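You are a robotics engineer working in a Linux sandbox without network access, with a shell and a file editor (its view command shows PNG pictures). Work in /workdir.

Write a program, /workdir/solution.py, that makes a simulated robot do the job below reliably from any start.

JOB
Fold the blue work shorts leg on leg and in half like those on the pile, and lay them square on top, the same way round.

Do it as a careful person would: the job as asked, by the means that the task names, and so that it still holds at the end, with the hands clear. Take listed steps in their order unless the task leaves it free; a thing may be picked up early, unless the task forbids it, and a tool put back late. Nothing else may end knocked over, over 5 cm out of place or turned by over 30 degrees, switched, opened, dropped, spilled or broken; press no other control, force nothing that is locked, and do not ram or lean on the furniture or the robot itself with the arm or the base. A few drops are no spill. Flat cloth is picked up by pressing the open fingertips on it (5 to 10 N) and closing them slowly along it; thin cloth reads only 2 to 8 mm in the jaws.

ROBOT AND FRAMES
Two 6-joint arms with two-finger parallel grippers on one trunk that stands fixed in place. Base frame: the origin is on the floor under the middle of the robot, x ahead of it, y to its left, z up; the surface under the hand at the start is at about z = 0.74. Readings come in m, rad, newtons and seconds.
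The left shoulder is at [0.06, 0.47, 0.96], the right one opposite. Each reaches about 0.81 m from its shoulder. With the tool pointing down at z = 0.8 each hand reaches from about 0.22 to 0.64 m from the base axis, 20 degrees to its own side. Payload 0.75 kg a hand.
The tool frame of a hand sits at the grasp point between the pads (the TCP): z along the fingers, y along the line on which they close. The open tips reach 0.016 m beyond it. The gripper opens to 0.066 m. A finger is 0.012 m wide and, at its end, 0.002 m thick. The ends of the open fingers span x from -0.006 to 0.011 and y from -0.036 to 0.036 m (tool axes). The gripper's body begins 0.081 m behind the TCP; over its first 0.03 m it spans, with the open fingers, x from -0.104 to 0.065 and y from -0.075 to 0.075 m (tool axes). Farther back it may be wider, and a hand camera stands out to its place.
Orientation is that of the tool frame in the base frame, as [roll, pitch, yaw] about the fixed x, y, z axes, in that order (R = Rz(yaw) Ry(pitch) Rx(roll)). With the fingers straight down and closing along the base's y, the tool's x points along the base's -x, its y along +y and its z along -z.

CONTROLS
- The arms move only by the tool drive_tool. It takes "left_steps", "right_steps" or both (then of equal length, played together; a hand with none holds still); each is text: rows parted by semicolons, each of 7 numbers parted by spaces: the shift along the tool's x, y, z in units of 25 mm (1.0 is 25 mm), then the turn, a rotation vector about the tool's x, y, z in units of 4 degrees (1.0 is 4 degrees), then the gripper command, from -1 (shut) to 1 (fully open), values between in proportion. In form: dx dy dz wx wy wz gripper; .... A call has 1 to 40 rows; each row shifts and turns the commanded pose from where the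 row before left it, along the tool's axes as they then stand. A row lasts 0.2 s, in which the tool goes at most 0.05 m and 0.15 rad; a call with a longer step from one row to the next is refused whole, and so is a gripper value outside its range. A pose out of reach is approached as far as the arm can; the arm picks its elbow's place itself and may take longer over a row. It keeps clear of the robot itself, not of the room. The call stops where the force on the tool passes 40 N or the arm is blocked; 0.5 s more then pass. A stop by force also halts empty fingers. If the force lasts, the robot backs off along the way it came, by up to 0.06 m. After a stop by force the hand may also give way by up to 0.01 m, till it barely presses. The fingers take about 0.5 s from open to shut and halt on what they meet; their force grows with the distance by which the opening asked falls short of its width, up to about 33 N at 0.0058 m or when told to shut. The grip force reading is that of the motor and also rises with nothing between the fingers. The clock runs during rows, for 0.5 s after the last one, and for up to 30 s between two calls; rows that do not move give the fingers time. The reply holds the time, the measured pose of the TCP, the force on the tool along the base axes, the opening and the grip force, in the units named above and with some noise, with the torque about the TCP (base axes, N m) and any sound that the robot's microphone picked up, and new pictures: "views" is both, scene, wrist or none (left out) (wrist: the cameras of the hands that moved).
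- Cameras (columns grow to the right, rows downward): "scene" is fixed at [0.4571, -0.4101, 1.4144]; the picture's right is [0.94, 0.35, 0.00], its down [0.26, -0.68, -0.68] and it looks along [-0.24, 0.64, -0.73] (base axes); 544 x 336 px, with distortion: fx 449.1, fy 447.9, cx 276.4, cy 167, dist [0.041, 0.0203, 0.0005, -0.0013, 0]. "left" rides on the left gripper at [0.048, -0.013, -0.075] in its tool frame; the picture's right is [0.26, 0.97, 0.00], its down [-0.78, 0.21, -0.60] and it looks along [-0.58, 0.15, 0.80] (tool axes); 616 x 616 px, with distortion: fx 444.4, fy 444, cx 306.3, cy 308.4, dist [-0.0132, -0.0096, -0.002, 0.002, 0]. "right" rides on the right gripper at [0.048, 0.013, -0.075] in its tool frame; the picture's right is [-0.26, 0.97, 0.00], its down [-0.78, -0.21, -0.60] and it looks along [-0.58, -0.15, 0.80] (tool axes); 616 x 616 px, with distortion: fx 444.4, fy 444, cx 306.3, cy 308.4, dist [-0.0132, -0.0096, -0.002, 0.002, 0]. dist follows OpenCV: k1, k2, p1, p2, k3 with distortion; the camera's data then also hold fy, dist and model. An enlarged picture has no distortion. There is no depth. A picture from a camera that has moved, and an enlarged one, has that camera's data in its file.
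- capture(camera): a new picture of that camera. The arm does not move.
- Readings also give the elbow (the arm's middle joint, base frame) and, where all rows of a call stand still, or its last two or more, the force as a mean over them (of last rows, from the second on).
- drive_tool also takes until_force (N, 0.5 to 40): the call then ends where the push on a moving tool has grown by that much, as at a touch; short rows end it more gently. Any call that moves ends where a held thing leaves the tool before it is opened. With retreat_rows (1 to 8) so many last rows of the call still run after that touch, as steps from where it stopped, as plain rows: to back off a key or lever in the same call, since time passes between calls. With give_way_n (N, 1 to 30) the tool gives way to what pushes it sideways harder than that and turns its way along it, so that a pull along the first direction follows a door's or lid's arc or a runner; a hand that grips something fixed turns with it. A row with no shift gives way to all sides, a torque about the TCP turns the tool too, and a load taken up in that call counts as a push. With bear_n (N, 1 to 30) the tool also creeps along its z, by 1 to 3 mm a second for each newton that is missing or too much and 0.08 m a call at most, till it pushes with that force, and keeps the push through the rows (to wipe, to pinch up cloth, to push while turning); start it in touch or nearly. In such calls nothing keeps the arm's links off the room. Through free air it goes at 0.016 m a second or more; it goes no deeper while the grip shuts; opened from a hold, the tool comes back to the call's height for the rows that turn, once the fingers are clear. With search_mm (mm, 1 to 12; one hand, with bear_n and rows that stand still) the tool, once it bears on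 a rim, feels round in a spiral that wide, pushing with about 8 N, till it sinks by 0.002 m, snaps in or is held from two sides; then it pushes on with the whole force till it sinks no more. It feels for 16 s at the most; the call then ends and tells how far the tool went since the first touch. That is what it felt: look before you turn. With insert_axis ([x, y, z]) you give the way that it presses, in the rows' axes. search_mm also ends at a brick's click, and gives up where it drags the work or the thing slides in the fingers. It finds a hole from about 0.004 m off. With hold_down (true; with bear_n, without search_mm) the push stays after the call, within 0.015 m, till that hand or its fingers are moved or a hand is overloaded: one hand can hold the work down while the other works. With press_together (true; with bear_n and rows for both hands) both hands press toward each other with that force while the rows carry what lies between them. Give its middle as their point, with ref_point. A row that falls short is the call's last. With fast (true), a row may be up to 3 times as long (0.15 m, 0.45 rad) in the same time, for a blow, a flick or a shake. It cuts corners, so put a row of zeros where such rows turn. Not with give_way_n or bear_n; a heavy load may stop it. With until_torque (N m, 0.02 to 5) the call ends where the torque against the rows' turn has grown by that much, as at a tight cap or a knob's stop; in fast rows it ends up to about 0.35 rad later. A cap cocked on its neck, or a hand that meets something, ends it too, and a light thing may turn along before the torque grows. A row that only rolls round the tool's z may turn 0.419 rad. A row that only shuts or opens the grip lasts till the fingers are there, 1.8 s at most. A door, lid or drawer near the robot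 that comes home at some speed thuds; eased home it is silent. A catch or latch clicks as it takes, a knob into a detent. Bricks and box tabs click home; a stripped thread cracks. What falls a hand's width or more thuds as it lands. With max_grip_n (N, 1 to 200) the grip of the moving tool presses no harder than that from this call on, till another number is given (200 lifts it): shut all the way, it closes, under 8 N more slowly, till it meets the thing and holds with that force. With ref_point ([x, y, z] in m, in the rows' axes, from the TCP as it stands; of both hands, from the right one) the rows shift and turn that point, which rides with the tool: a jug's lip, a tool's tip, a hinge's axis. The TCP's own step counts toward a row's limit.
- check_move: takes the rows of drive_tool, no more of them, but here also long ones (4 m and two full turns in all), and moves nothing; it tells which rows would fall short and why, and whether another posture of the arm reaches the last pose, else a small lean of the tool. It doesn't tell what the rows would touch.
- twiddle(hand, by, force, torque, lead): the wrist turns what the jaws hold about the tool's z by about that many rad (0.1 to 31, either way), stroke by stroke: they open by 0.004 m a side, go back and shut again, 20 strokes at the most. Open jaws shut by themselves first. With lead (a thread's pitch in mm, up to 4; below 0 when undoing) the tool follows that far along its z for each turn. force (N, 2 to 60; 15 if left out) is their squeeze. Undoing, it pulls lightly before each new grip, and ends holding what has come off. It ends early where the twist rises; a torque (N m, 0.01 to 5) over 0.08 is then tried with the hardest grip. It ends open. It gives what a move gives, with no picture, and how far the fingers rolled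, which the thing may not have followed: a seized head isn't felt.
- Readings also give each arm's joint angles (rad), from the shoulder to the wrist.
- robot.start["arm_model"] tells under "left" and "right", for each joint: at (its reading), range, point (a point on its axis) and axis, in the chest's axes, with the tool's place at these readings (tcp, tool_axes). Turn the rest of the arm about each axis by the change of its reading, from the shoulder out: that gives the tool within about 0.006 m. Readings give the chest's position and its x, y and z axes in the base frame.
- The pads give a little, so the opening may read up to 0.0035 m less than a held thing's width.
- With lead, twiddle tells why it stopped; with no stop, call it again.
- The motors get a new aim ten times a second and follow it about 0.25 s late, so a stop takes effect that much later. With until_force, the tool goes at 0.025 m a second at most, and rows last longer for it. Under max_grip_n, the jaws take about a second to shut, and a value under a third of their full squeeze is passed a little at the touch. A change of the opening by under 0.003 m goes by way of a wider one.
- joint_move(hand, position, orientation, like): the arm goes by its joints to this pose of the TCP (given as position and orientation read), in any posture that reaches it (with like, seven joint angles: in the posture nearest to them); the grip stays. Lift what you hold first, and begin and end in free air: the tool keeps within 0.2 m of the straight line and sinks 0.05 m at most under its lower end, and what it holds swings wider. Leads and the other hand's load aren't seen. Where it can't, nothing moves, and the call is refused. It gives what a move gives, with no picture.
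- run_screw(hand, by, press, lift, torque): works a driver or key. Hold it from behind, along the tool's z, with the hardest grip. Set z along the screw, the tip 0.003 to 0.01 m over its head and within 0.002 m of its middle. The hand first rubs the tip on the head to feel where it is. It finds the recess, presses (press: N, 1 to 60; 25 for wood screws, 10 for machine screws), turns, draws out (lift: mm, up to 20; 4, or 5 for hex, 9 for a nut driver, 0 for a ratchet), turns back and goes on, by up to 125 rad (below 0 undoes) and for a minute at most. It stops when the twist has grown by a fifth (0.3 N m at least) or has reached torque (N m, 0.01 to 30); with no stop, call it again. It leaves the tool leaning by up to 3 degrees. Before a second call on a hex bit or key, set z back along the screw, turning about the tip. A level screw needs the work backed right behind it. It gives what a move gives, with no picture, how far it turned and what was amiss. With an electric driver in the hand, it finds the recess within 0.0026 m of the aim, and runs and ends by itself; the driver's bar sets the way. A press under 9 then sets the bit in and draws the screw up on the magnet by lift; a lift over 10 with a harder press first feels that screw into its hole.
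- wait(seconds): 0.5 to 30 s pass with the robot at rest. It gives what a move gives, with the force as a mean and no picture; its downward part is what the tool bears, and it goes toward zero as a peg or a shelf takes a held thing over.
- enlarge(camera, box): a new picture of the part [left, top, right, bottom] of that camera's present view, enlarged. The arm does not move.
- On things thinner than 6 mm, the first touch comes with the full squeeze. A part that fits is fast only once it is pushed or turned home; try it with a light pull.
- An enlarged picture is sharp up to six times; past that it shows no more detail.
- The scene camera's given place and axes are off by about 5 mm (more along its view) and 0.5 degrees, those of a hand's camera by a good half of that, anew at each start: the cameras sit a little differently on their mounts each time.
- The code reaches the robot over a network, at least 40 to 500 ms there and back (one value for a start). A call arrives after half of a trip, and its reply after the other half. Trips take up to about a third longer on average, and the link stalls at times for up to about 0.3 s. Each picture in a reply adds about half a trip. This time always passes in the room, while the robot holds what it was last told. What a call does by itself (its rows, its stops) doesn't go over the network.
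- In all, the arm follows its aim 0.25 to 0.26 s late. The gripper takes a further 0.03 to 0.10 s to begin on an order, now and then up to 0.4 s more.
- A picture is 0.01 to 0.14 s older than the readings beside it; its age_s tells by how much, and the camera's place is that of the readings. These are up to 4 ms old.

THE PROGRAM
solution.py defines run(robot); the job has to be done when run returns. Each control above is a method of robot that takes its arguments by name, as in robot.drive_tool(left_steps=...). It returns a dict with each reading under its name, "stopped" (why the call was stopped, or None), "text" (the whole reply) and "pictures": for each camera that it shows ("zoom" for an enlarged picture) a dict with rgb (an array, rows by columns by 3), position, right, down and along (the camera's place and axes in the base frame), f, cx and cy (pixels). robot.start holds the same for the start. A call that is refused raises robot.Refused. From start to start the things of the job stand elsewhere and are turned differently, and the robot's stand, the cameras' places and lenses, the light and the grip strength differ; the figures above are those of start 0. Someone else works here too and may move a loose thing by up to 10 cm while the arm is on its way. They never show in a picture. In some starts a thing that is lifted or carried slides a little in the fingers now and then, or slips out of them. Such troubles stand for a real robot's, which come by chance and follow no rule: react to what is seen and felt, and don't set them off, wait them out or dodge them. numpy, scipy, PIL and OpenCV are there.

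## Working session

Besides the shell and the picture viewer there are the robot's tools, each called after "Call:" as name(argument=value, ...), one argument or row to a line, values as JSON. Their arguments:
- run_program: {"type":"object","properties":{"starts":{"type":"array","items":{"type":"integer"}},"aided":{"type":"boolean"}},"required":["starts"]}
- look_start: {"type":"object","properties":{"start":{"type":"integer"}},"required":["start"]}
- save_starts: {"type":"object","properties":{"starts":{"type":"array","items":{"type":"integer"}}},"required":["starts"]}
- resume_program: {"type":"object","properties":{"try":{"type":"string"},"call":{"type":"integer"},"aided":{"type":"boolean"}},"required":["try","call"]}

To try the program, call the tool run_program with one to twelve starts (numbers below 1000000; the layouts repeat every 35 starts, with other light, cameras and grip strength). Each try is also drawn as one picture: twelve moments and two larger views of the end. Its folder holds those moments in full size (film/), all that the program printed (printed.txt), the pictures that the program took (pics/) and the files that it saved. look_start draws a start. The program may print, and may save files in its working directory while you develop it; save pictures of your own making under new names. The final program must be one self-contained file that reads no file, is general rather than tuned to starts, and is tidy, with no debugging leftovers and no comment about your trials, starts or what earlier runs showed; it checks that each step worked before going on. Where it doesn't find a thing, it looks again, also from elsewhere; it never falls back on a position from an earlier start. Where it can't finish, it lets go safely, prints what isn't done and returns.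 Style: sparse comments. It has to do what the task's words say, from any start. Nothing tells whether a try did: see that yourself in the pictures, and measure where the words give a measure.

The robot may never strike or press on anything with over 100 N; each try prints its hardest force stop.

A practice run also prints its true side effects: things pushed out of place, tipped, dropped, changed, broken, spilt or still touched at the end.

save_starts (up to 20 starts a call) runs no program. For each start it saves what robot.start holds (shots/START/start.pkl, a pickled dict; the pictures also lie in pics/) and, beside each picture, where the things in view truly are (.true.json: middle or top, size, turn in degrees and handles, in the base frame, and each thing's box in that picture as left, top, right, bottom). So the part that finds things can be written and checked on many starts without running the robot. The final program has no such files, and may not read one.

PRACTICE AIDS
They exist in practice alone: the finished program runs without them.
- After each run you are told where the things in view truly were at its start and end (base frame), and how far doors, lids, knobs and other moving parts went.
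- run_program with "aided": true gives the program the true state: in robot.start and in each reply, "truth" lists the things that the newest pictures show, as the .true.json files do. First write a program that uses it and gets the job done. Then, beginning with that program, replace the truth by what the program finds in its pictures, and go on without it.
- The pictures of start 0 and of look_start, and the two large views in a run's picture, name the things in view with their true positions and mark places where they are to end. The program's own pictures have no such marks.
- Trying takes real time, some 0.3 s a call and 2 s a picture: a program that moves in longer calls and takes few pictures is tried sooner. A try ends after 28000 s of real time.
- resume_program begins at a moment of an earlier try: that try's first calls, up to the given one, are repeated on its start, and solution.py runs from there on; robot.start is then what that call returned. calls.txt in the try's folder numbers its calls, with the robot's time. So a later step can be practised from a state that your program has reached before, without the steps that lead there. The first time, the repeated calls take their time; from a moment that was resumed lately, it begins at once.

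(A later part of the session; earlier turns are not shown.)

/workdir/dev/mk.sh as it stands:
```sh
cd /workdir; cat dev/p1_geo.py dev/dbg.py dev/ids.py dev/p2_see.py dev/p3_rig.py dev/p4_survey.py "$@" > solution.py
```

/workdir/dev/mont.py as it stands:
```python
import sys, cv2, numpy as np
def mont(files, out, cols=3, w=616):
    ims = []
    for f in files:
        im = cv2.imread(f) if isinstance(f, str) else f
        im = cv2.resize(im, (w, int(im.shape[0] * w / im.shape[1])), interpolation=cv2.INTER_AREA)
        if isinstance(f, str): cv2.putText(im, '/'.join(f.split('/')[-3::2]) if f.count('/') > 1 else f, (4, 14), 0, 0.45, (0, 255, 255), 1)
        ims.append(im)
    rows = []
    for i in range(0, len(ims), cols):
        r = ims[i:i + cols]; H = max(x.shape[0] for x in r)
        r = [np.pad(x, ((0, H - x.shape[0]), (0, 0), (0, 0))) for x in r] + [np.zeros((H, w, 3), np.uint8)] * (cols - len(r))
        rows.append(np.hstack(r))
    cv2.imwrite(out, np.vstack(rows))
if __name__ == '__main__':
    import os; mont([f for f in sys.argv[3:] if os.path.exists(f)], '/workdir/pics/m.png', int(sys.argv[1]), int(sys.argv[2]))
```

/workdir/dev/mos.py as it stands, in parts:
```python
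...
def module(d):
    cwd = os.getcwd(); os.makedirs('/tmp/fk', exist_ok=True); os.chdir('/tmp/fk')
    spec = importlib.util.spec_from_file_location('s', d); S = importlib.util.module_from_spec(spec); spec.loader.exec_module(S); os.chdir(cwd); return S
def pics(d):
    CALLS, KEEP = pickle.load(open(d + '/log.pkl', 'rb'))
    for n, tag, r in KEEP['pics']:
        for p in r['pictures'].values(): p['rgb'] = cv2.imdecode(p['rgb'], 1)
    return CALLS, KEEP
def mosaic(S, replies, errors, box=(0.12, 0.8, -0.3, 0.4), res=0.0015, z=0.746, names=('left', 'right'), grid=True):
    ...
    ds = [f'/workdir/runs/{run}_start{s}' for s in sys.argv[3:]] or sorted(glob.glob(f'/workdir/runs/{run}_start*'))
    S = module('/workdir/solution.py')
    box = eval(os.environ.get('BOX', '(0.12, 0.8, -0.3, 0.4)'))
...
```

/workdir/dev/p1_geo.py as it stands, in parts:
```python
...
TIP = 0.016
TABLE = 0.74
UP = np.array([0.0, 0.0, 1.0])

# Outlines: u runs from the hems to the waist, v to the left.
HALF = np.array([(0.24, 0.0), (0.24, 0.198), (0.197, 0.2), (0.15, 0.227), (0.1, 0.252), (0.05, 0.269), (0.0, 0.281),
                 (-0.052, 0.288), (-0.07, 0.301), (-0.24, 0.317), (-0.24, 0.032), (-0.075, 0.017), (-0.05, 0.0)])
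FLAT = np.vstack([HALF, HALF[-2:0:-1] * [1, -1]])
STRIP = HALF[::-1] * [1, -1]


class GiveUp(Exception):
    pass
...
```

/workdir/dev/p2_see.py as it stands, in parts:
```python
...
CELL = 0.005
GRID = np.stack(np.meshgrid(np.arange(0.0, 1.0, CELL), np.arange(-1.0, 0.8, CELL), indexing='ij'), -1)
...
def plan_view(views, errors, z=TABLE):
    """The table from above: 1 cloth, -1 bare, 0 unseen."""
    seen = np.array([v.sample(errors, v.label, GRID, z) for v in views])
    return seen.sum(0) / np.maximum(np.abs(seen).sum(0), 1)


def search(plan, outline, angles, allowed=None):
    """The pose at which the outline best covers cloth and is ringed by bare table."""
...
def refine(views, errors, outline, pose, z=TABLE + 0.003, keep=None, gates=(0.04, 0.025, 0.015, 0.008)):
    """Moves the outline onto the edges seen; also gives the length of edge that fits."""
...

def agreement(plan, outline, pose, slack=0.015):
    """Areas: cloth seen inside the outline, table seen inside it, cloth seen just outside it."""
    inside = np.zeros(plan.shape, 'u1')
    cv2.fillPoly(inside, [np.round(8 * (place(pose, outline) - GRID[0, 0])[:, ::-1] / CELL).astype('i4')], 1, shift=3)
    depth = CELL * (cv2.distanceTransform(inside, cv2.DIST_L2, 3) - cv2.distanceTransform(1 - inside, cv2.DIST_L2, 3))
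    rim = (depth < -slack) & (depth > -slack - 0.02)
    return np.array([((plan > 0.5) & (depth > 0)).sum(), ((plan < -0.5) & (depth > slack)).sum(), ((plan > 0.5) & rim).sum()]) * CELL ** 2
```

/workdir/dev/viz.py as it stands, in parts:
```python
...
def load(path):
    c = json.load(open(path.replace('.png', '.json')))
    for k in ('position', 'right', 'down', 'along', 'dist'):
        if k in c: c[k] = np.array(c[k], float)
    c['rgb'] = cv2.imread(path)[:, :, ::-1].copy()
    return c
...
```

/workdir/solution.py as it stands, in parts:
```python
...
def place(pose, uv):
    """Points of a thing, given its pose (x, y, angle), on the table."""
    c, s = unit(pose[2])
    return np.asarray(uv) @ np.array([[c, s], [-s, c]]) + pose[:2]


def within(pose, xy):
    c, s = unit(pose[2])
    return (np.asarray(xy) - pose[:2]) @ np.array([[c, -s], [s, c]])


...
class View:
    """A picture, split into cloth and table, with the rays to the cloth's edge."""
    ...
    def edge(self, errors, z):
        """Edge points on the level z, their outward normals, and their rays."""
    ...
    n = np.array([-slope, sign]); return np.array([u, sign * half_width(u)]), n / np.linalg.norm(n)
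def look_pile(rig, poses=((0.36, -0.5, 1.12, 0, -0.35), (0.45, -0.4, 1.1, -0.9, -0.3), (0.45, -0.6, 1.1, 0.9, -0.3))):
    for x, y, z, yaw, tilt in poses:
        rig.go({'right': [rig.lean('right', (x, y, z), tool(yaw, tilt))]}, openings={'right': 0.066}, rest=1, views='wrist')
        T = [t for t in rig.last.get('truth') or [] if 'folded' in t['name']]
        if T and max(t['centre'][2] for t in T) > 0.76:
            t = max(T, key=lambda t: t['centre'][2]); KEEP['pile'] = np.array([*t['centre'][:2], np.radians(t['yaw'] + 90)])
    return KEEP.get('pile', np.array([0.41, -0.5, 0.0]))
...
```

View /workdir/pics/m.png

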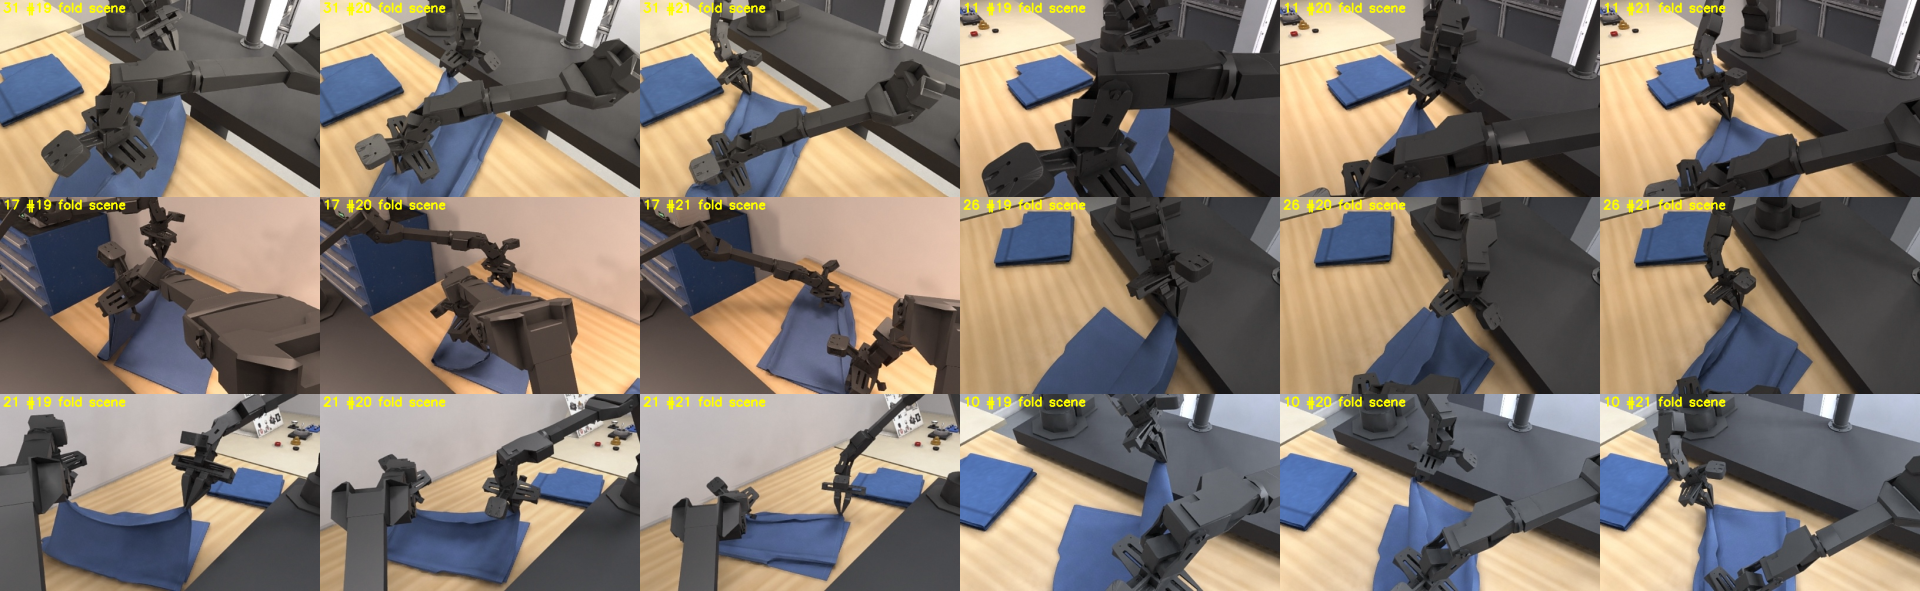

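```bash
cd /workdir; python3 - <<'E'
import sys,re; sys.path.insert(0,'dev')
from mos import *
S=module('/workdir/solution.py'); cols=[]; np.set_printoptions(precision=3,suppress=True,linewidth=200)
for s in (31,20,11,26,24,12,21,17):
    C,K=pics(f'/workdir/runs/013_start{s}'); P=K['pics']; E=K['errors']
    R=[r for n,t,r in P[4:7] if t=='look_pile']
    T=[t for t in R[0]['truth'] if 'folded' in t['name']]
    if s in(31,26): print(T)
    c=K['pile']
    box=(c[0]-0.22,c[0]+0.22,c[1]-0.23,c[1]+0.23); res=0.001
    im=mosaic(S,R,E,box,res=res,z=0.768,grid=False); cv2.putText(im,str(s)+' %d'%len(R),(5,20),0,0.7,(0,255,255),2)
    q=S.place(c,np.array([(-1,-1),(-1,1),(1,1),(1,-1)])*[0.139,0.1585])
    cv2.polylines(im,[np.int32([((box[3]-p[1])/res,(box[1]-p[0])/res) for p in q])],True,(0,255,0),1)
    cols.append(im)
mont(cols,'/workdir/pics/m.png',4,460)
E
```

```text
[{'name': 'folded work shorts', 'centre': [0.493, -0.474, 0.764], 'size': [0.317, 0.278, 0.016], 'yaw': -95.0, 'tilt': 0, 'foot_top_z': [0.756, 0.772]}, {'name': 'folded work shorts', 'centre': [0.473, -0.468, 0.748], 'size': [0.317, 0.278, 0.016], 'yaw': -97.0, 'tilt': 0, 'foot_top_z': [0.737, 0.758]}]
[{'name': 'folded work shorts', 'centre': [0.384, -0.674, 0.764], 'size': [0.317, 0.278, 0.016], 'yaw': -112.0, 'tilt': 0, 'foot_top_z': [0.756, 0.772]}, {'name': 'folded work shorts', 'centre': [0.379, -0.656, 0.748], 'size': [0.317, 0.278, 0.016], 'yaw': -114.0, 'tilt': 0, 'foot_top_z': [0.737, 0.758]}]
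```

View /workdir/pics/m.png

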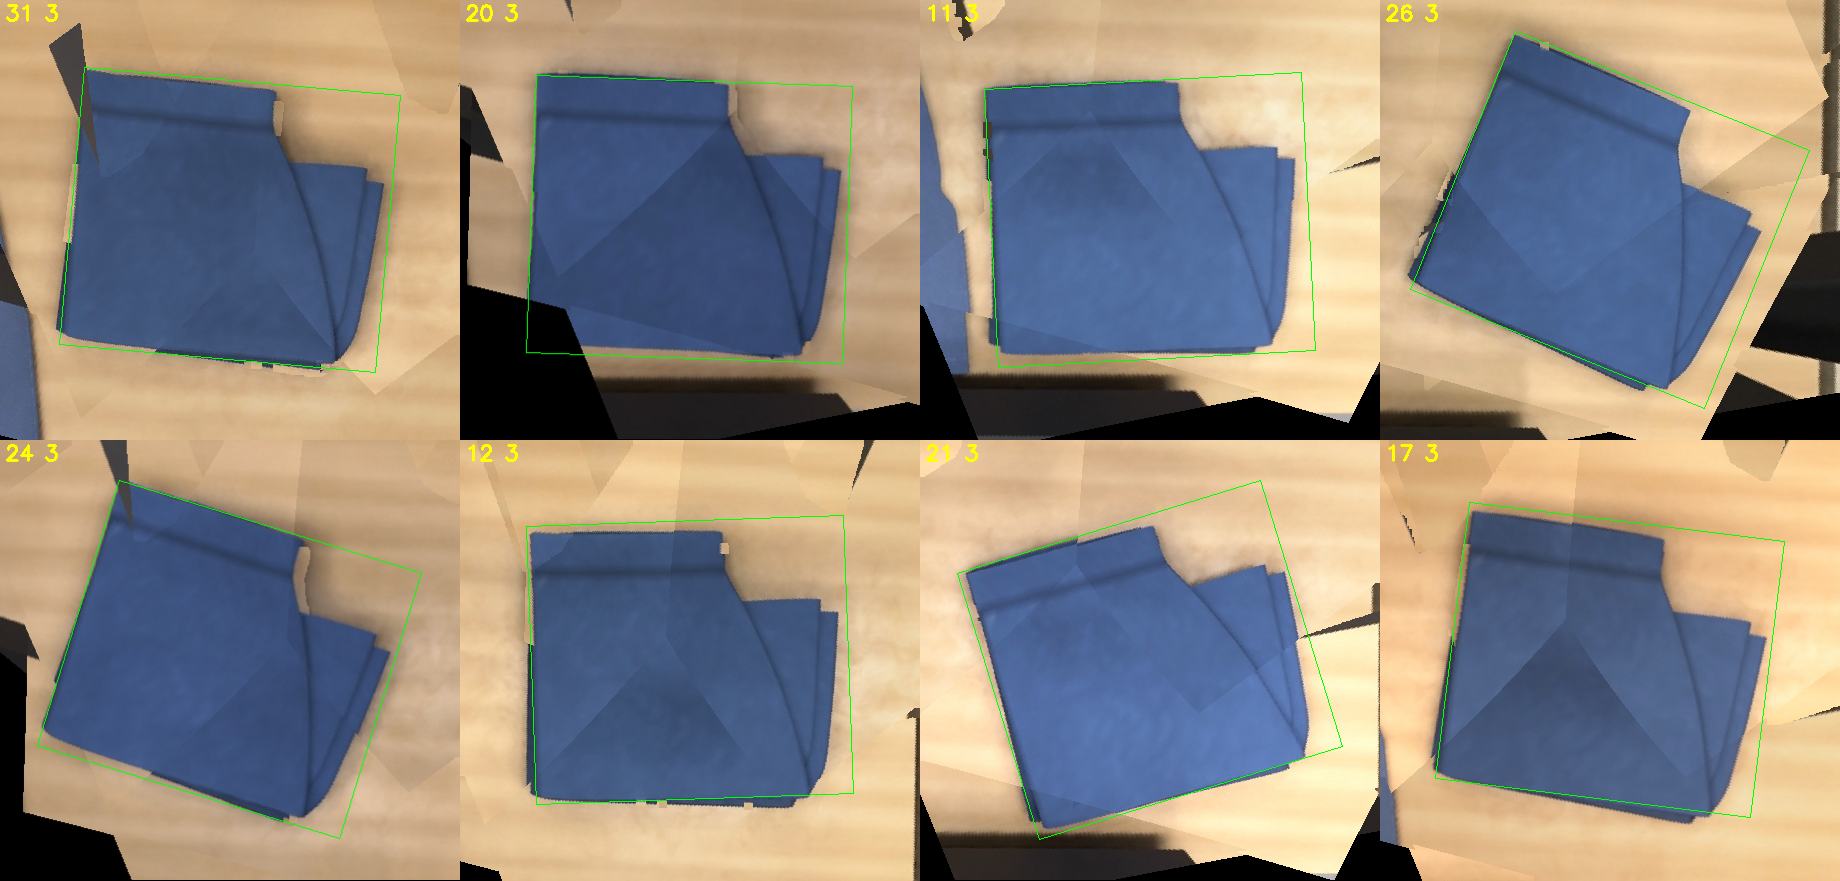

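```bash
cd /workdir; python3 - <<'E'
import sys,re; sys.path.insert(0,'dev')
from mos import *
S=module('/workdir/solution.py'); np.set_printoptions(precision=3,suppress=True,linewidth=200)
ims=[]
for z in (0.755,0.765):
  im=np.full((760,760,3),255,'u1')
  for x in np.arange(-0.15,0.151,0.05):
    k=int(380-x*2000); im[k]=200; im[:,k]=200
  for s in (31,20,11,26,24,12,21,17,7,19,10,3):
    C,K=pics(f'/workdir/runs/013_start{s}'); P=K['pics']; E=K['errors']
    for j,(n,t,r) in enumerate(P[4:7]):
        p=S.within(K['pile'],S.View('right',r).edge(E,z)[0])
        for q in p: cv2.circle(im,(int(380-q[1]*2000),int(380-q[0]*2000)),1,[(255,0,0),(0,160,0),(0,0,255)][j],-1)
  ims.append(im)
cv2.imwrite('pics/m.png',np.hstack(ims))
E
```

```text
(no output)
```

View /workdir/pics/m.png

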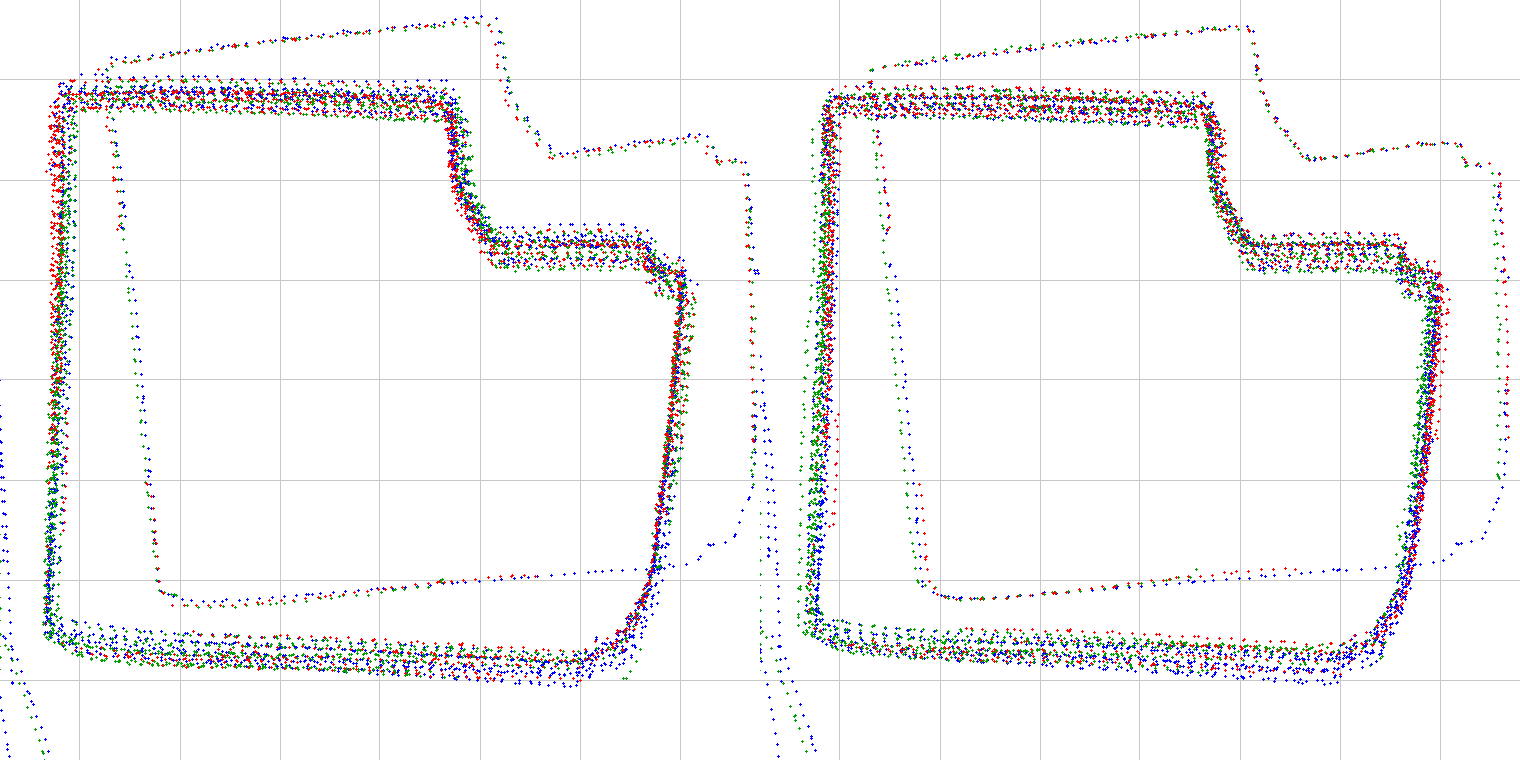

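```bash
cd /workdir; python3 - <<'E'
import pickle,glob,numpy as np
for d in sorted(glob.glob('runs/01[0-4]_start*')):
    try: C,K=pickle.load(open(d+'/log.pkl','rb'))
    except Exception as e: continue
    last=None; out=[]; sh=[]
    for i,c in enumerate(C):
        if not isinstance(c,tuple) or not isinstance(c[1],dict): continue
        t,r=c[:2]
        for th in r.get('truth') or []:
            if 'folded' in th['name'] and th['centre'][2]>0.76:
                p=(*th['centre'][:2],th['yaw'])
                if last is None or np.abs(np.subtract(p,last))[:2].max()>0.004: out.append((i,t,p)); last=p
            if 'blue' in th['name'] and i<7:
                if not sh or np.abs(np.subtract(th['centre'],sh[-1][2])).max()>0.004: sh.append((i,t,th['centre']))
    if len(out)>1 or len(sh)>1: print(d,out,sh)
E
```

```text
runs/013_start10 [(2, 'outlook', (0.419, -0.563, -78.0)), (44, 'pinch', (0.383, -0.528, -85.0))] [(0, 'outlook', [0.418, -0.01, 0.743])]
```

```bash
cd /workdir; grep -E -A1 '^#(4[0-7]) ' runs/013_start10/log.txt | cut -c1-170; grep -E "LAY|BUNDLE|STACK" runs/013_start10/log.txt; python3 - <<'E'
import pickle
C,K=pickle.load(open('/workdir/runs/013_start10/log.pkl','rb'))
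for i,(t,r) in enumerate(C):
    x=[(th['centre'],th['yaw']) for th in r.get('truth') or [] if 'folded' in th['name']]
    if x and i>30: print(i+1,t,x)
E
```

```text
#40 [110.9] outlook l p=[ 0.419 -0.044  1.045] e=[ 1. -1.  5.] tilt=35 F=[3.4, -3.4, 4.4] w=0.0659
#40 [110.9] outlook r p=[ 0.416 -0.325  1.043] e=[-2. -2.  3.] tilt=20 F=[-7.3, -2.5, -3.9] w=0.0657
BUNDLE [ 0.268 -0.13   0.377] 0.52 [-0.015 -0.028] [660.     0.25 124.5 ]
--
#41 [114.2] stack l p=[ 0.276 -0.005  1.045] e=[  4.  -5. -15.] tilt=5 F=[6.4, -12.2, 5.0] w=0.0659
#41 [114.2] stack r p=[ 0.42  -0.381  0.864] e=[-1.  2. -6.] tilt=1 F=[5.4, 1.2, 0.2] w=0.0577
   !! stops so far: 2, the hardest at 50 N
#42 [115.5] stack r p=[ 0.426 -0.38   0.783] e=[5. 2. 8.] tilt=1 F=[0.6, 0.8, 2.5] w=0.0577
   !! stops so far: 3, the hardest at 50 N
--
#43 [117.1] pinch r p=[ 0.426 -0.381  0.767] e=[13.  4. 43.] tilt=1 F=[-0.2, -0.1, 4.4] w=0.0575
   pressed {'right': ([4.0, 1.0, 27.0], 4.4)}
--
#44 [118.4] pinch r p=[ 0.428 -0.382  0.767] e=[ 29. -22.  48.] tilt=3 F=[-2.4, 0.0, 6.3] w=0.0574
   closed {'right': ([17.0, -26.0, 27.0], 6.3, 0.0574)}
--
#45 [120.2] pinch r p=[ 0.403 -0.357  0.764] e=[ -8.  -2. -11.] tilt=2 F=[-0.6, -0.5, -4.4] w=0.0
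   !! stops so far: 4, the hardest at 50 N
#46 [123.3] stack r p=[ 0.389 -0.496  0.813] e=[-1.  4. -7.] tilt=1 F=[5.7, 0.7, -2.1] w=0.0
#46 [123.3] stack l p=[ 0.276 -0.003  1.046] e=[  4.  -3. -14.] tilt=5 F=[0.3, 0.4, 1.0] w=0.0659
   !! stops so far: 4, the hardest at 50 N
#47 [125.8] stack r p=[ 0.376 -0.607  0.815] e=[0. 5. 0.] tilt=0 F=[-4.9, 2.1, -0.1] w=0.0
#47 [125.8] stack l p=[ 0.276 -0.003  1.046] e=[  4.  -3. -14.] tilt=5 F=[0.2, 0.5, 0.3] w=0.0659
   !! stops so far: 4, the hardest at 50 N
LAY AT [ 0.277 -0.099  0.209] [0.08 0.32] target [ 0.265 -0.429  0.209]
BUNDLE [ 0.268 -0.13   0.377] 0.52 [-0.015 -0.028] [660.     0.25 124.5 ]
STACK [-0.139 -0.292] 0.047957887689312494 False
32 halve [([0.419, -0.563, 0.764], -78.0), ([0.402, -0.56, 0.748], -80.0)]
34 halve [([0.419, -0.563, 0.764], -78.0), ([0.402, -0.56, 0.748], -80.0)]
35 halve [([0.419, -0.563, 0.764], -78.0), ([0.402, -0.56, 0.748], -80.0)]
36 halve [([0.402, -0.56, 0.748], -80.0), ([0.419, -0.563, 0.764], -78.0)]
37 release [([0.402, -0.56, 0.748], -80.0), ([0.419, -0.563, 0.764], -78.0)]
38 release [([0.402, -0.56, 0.748], -80.0), ([0.419, -0.563, 0.764], -78.0)]
39 outlook [([0.419, -0.563, 0.764], -78.0), ([0.402, -0.56, 0.748], -80.0)]
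40 outlook [([0.419, -0.563, 0.764], -78.0), ([0.402, -0.56, 0.748], -80.0)]
41 stack [([0.419, -0.563, 0.764], -78.0), ([0.402, -0.56, 0.748], -80.0)]
42 stack [([0.419, -0.563, 0.764], -78.0), ([0.402, -0.56, 0.748], -80.0)]
43 pinch [([0.402, -0.56, 0.748], -80.0), ([0.419, -0.563, 0.763], -78.0)]
44 pinch [([0.403, -0.561, 0.748], -81.0), ([0.419, -0.563, 0.763], -78.0)]
45 pinch [([0.383, -0.528, 0.764], -85.0), ([0.402, -0.55, 0.748], -80.0)]
46 stack [([0.383, -0.528, 0.764], -85.0), ([0.402, -0.55, 0.748], -80.0)]
47 stack [([0.383, -0.528, 0.764], -85.0), ([0.402, -0.55, 0.748], -80.0)]
48 stack [([0.402, -0.55, 0.748], -80.0), ([0.383, -0.528, 0.764], -85.0)]
49 release [([0.402, -0.55, 0.748], -80.0), ([0.383, -0.528, 0.764], -85.0)]
50 release [([0.402, -0.55, 0.748], -80.0), ([0.383, -0.528, 0.764], -85.0)]
51 look_pile [([0.383, -0.528, 0.764], -85.0), ([0.402, -0.55, 0.748], -80.0)]
52 look_pile [([0.383, -0.528, 0.764], -85.0), ([0.402, -0.55, 0.748], -80.0)]
53 look_pile [([0.383, -0.528, 0.764], -85.0), ([0.402, -0.55, 0.748], -80.0)]
```

```bash
cd /workdir; python3 - <<'E'
import pickle
s=pickle.load(open('shots/0/start.pkl','rb'))
print([j['range'] for j in s['arm_model']['right']['joints']] if 'joints' in s['arm_model']['right'] else s['arm_model']['right'])
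E
python3 - <<'E'
s=open('/workdir/dev/p1_geo.py').read()
s=s.replace("STRIP = HALF[::-1] * [1, -1]\n","""STRIP = HALF[::-1] * [1, -1]
PILE = np.array([(0.136, -0.035), (0.141, 0.158), (-0.122, 0.164), (-0.132, 0.145), (-0.141, -0.1), (-0.13, -0.122),
                 (-0.09, -0.138), (0.05, -0.15), (0.066, -0.132), (0.066, -0.055), (0.098, -0.038)])
""").replace("TABLE = 0.74\n","TABLE = 0.74\nPILE_TOP = 0.772\n")
open('/workdir/dev/p1_geo.py','w').write(s)
s=open('/workdir/dev/p2_see.py').read()
old=s[s.index("def agreement"):]
new='''def depth_in(outline, pose):
    """How far each cell of the plan lies inside the outline."""
    inside = np.zeros(GRID.shape[:2], 'u1')
    cv2.fillPoly(inside, [np.round(8 * (place(pose, outline) - GRID[0, 0])[:, ::-1] / CELL).astype('i4')], 1, shift=3)
    return CELL * (cv2.distanceTransform(inside, cv2.DIST_L2, 3) - cv2.distanceTransform(1 - inside, cv2.DIST_L2, 3))


def agreement(plan, outline, pose, slack=0.015):
    """Areas: cloth seen inside the outline, table seen inside it, cloth seen just outside it."""
    depth = depth_in(outline, pose)
    rim = (depth < -slack) & (depth > -slack - 0.02)
    return np.array([((plan > 0.5) & (depth > 0)).sum(), ((plan < -0.5) & (depth > slack)).sum(), ((plan > 0.5) & rim).sum()]) * CELL ** 2


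'''
open('/workdir/dev/p2_see.py','w').write(s.replace(old,new))
E
sh dev/mk.sh dev/e11.py; python3 - <<'E'
import sys,re,time; sys.path.insert(0,'/workdir/dev')
from mos import *
S=module('/workdir/solution.py'); np.set_printoptions(precision=3,suppress=True,linewidth=200)
for s in (31,20,11,26,24,12,21,17,7,19,10,3):
    C,K=pics(f'/workdir/runs/013_start{s}'); P=K['pics']; E=K['errors']
    t=max([t for _,_,r in P[4:7] for t in r['truth'] if 'folded' in t['name']],key=lambda t:t['centre'][2]); T=np.array([*t['centre'][:2],np.radians(t['yaw']+90)])
    flat=np.array(re.search(r'SURVEY \[(.*?)\]',open(f'/workdir/runs/013_start{s}/log.txt').read())[1].split(),float)
    out=[]
    for n in (1,3):
        t0=time.time(); V=[S.View('right',r) for _,_,r in P[4:4+n]]
        plan=S.plan_view(V,E,0.76)*(S.depth_in(S.FLAT,flat)<-0.02)
        p=S.search(plan,S.PILE,np.arange(-0.8,0.81,0.1)); p,l=S.refine(V,E,S.PILE,p,z=0.76)
        out+=[p-T,round(l,2),(S.agreement(plan,S.PILE,p)*1e4).round()]
    print(s,*out,round(time.time()-t0,2))
E
```

```text
{'at': [0.8779, 0.13456, 0.0, 1.46363, -0.00017, 1.55352, 0.87458], 'range': [[-3.05433, 3.05433], [-1.81514, 1.22173], [0.0, 0.0], [0.03491, 3.10669], [-3.05433, 3.05433], [-1.8326, 2.19911], [-3.05433, 3.05433]], 'point': [[0.06, -0.47, -0.048], [0.06, -0.47, 0.0], [0.06, -0.47, 0.0], [0.1234, -0.3936, 0.2893], [0.2511, -0.2398, 0.2838], [0.315, -0.1629, 0.2811], [0.3143, -0.1637, 0.1763]], 'axis': [[0.0, 0.0, 1.0], [-0.7694, 0.6387, 0.0], [0.0, 0.0, 0.0], [-0.7694, 0.6387, 0.0], [0.6385, 0.7691, -0.0274], [-0.7694, 0.6387, -0.0002], [-0.0063, -0.008, -0.9999]], 'slides': [False, False, False, False, False, False, False], 'tcp': [0.3138, -0.1645, 0.0813], 'tool_axes': [[-1.0, -0.0025, 0.0055], [-0.0025, 1.0, -0.008], [-0.0055, -0.008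, -1.0]]}
31 [-0.     0.001  0.004] 1.02 [651.   0.   0.] [-0.001  0.001  0.002] 1.34 [752.   0.   0.] 0.39
20 [ 0.003 -0.    -0.004] 0.74 [628.   0.   0.] [ 0.003 -0.    -0.003] 1.14 [734.   0.   0.] 0.39
11 [ 0.002  0.001 -0.008] 0.92 [711.   0.   0.] [ 0.002  0.001 -0.005] 1.16 [740.   0.   0.] 0.38
26 [-0.003  0.003 -0.014] 1.18 [719.   0.   0.] [-0.002  0.003 -0.011] 1.36 [755.   0.   0.] 0.38
24 [ 0.003 -0.001 -0.001] 1.2 [661.   0.   0.] [ 0.003 -0.001 -0.002] 1.44 [748.   0.   0.] 0.38
12 [-0.007  0.001 -0.017] 1.14 [718.   0.   0.] [-0.007  0.001 -0.017] 1.34 [745.   0.   0.] 0.39
21 [-0.003 -0.006 -0.014] 1.1 [710.   0.   0.] [-0.003 -0.006 -0.014] 1.36 [746.   0.   0.] 0.39
17 [-0.008 -0.001 -0.019] 1.2 [734.   0.   0.] [-0.008 -0.001 -0.018] 1.34 [749.   0.   0.] 0.38
7 [ 0.003 -0.    -0.004] 1.0 [646.   0.   0.] [ 0.003 -0.    -0.006] 1.22 [749.   0.   0.] 0.39
19 [-0.002 -0.003 -0.016] 1.18 [744.   0.   0.] [-0.002 -0.002 -0.015] 1.38 [748.   0.   0.] 0.4
10 [ 0.005 -0.001  0.001] 1.24 [746.   0.   0.] [0.005 0.    0.004] 1.32 [752.   0.   0.] 0.38
3 [ 0.007 -0.003 -0.006] 1.22 [734.   0.   0.] [ 0.007 -0.002 -0.007] 1.38 [749.   0.   0.] 0.42
```

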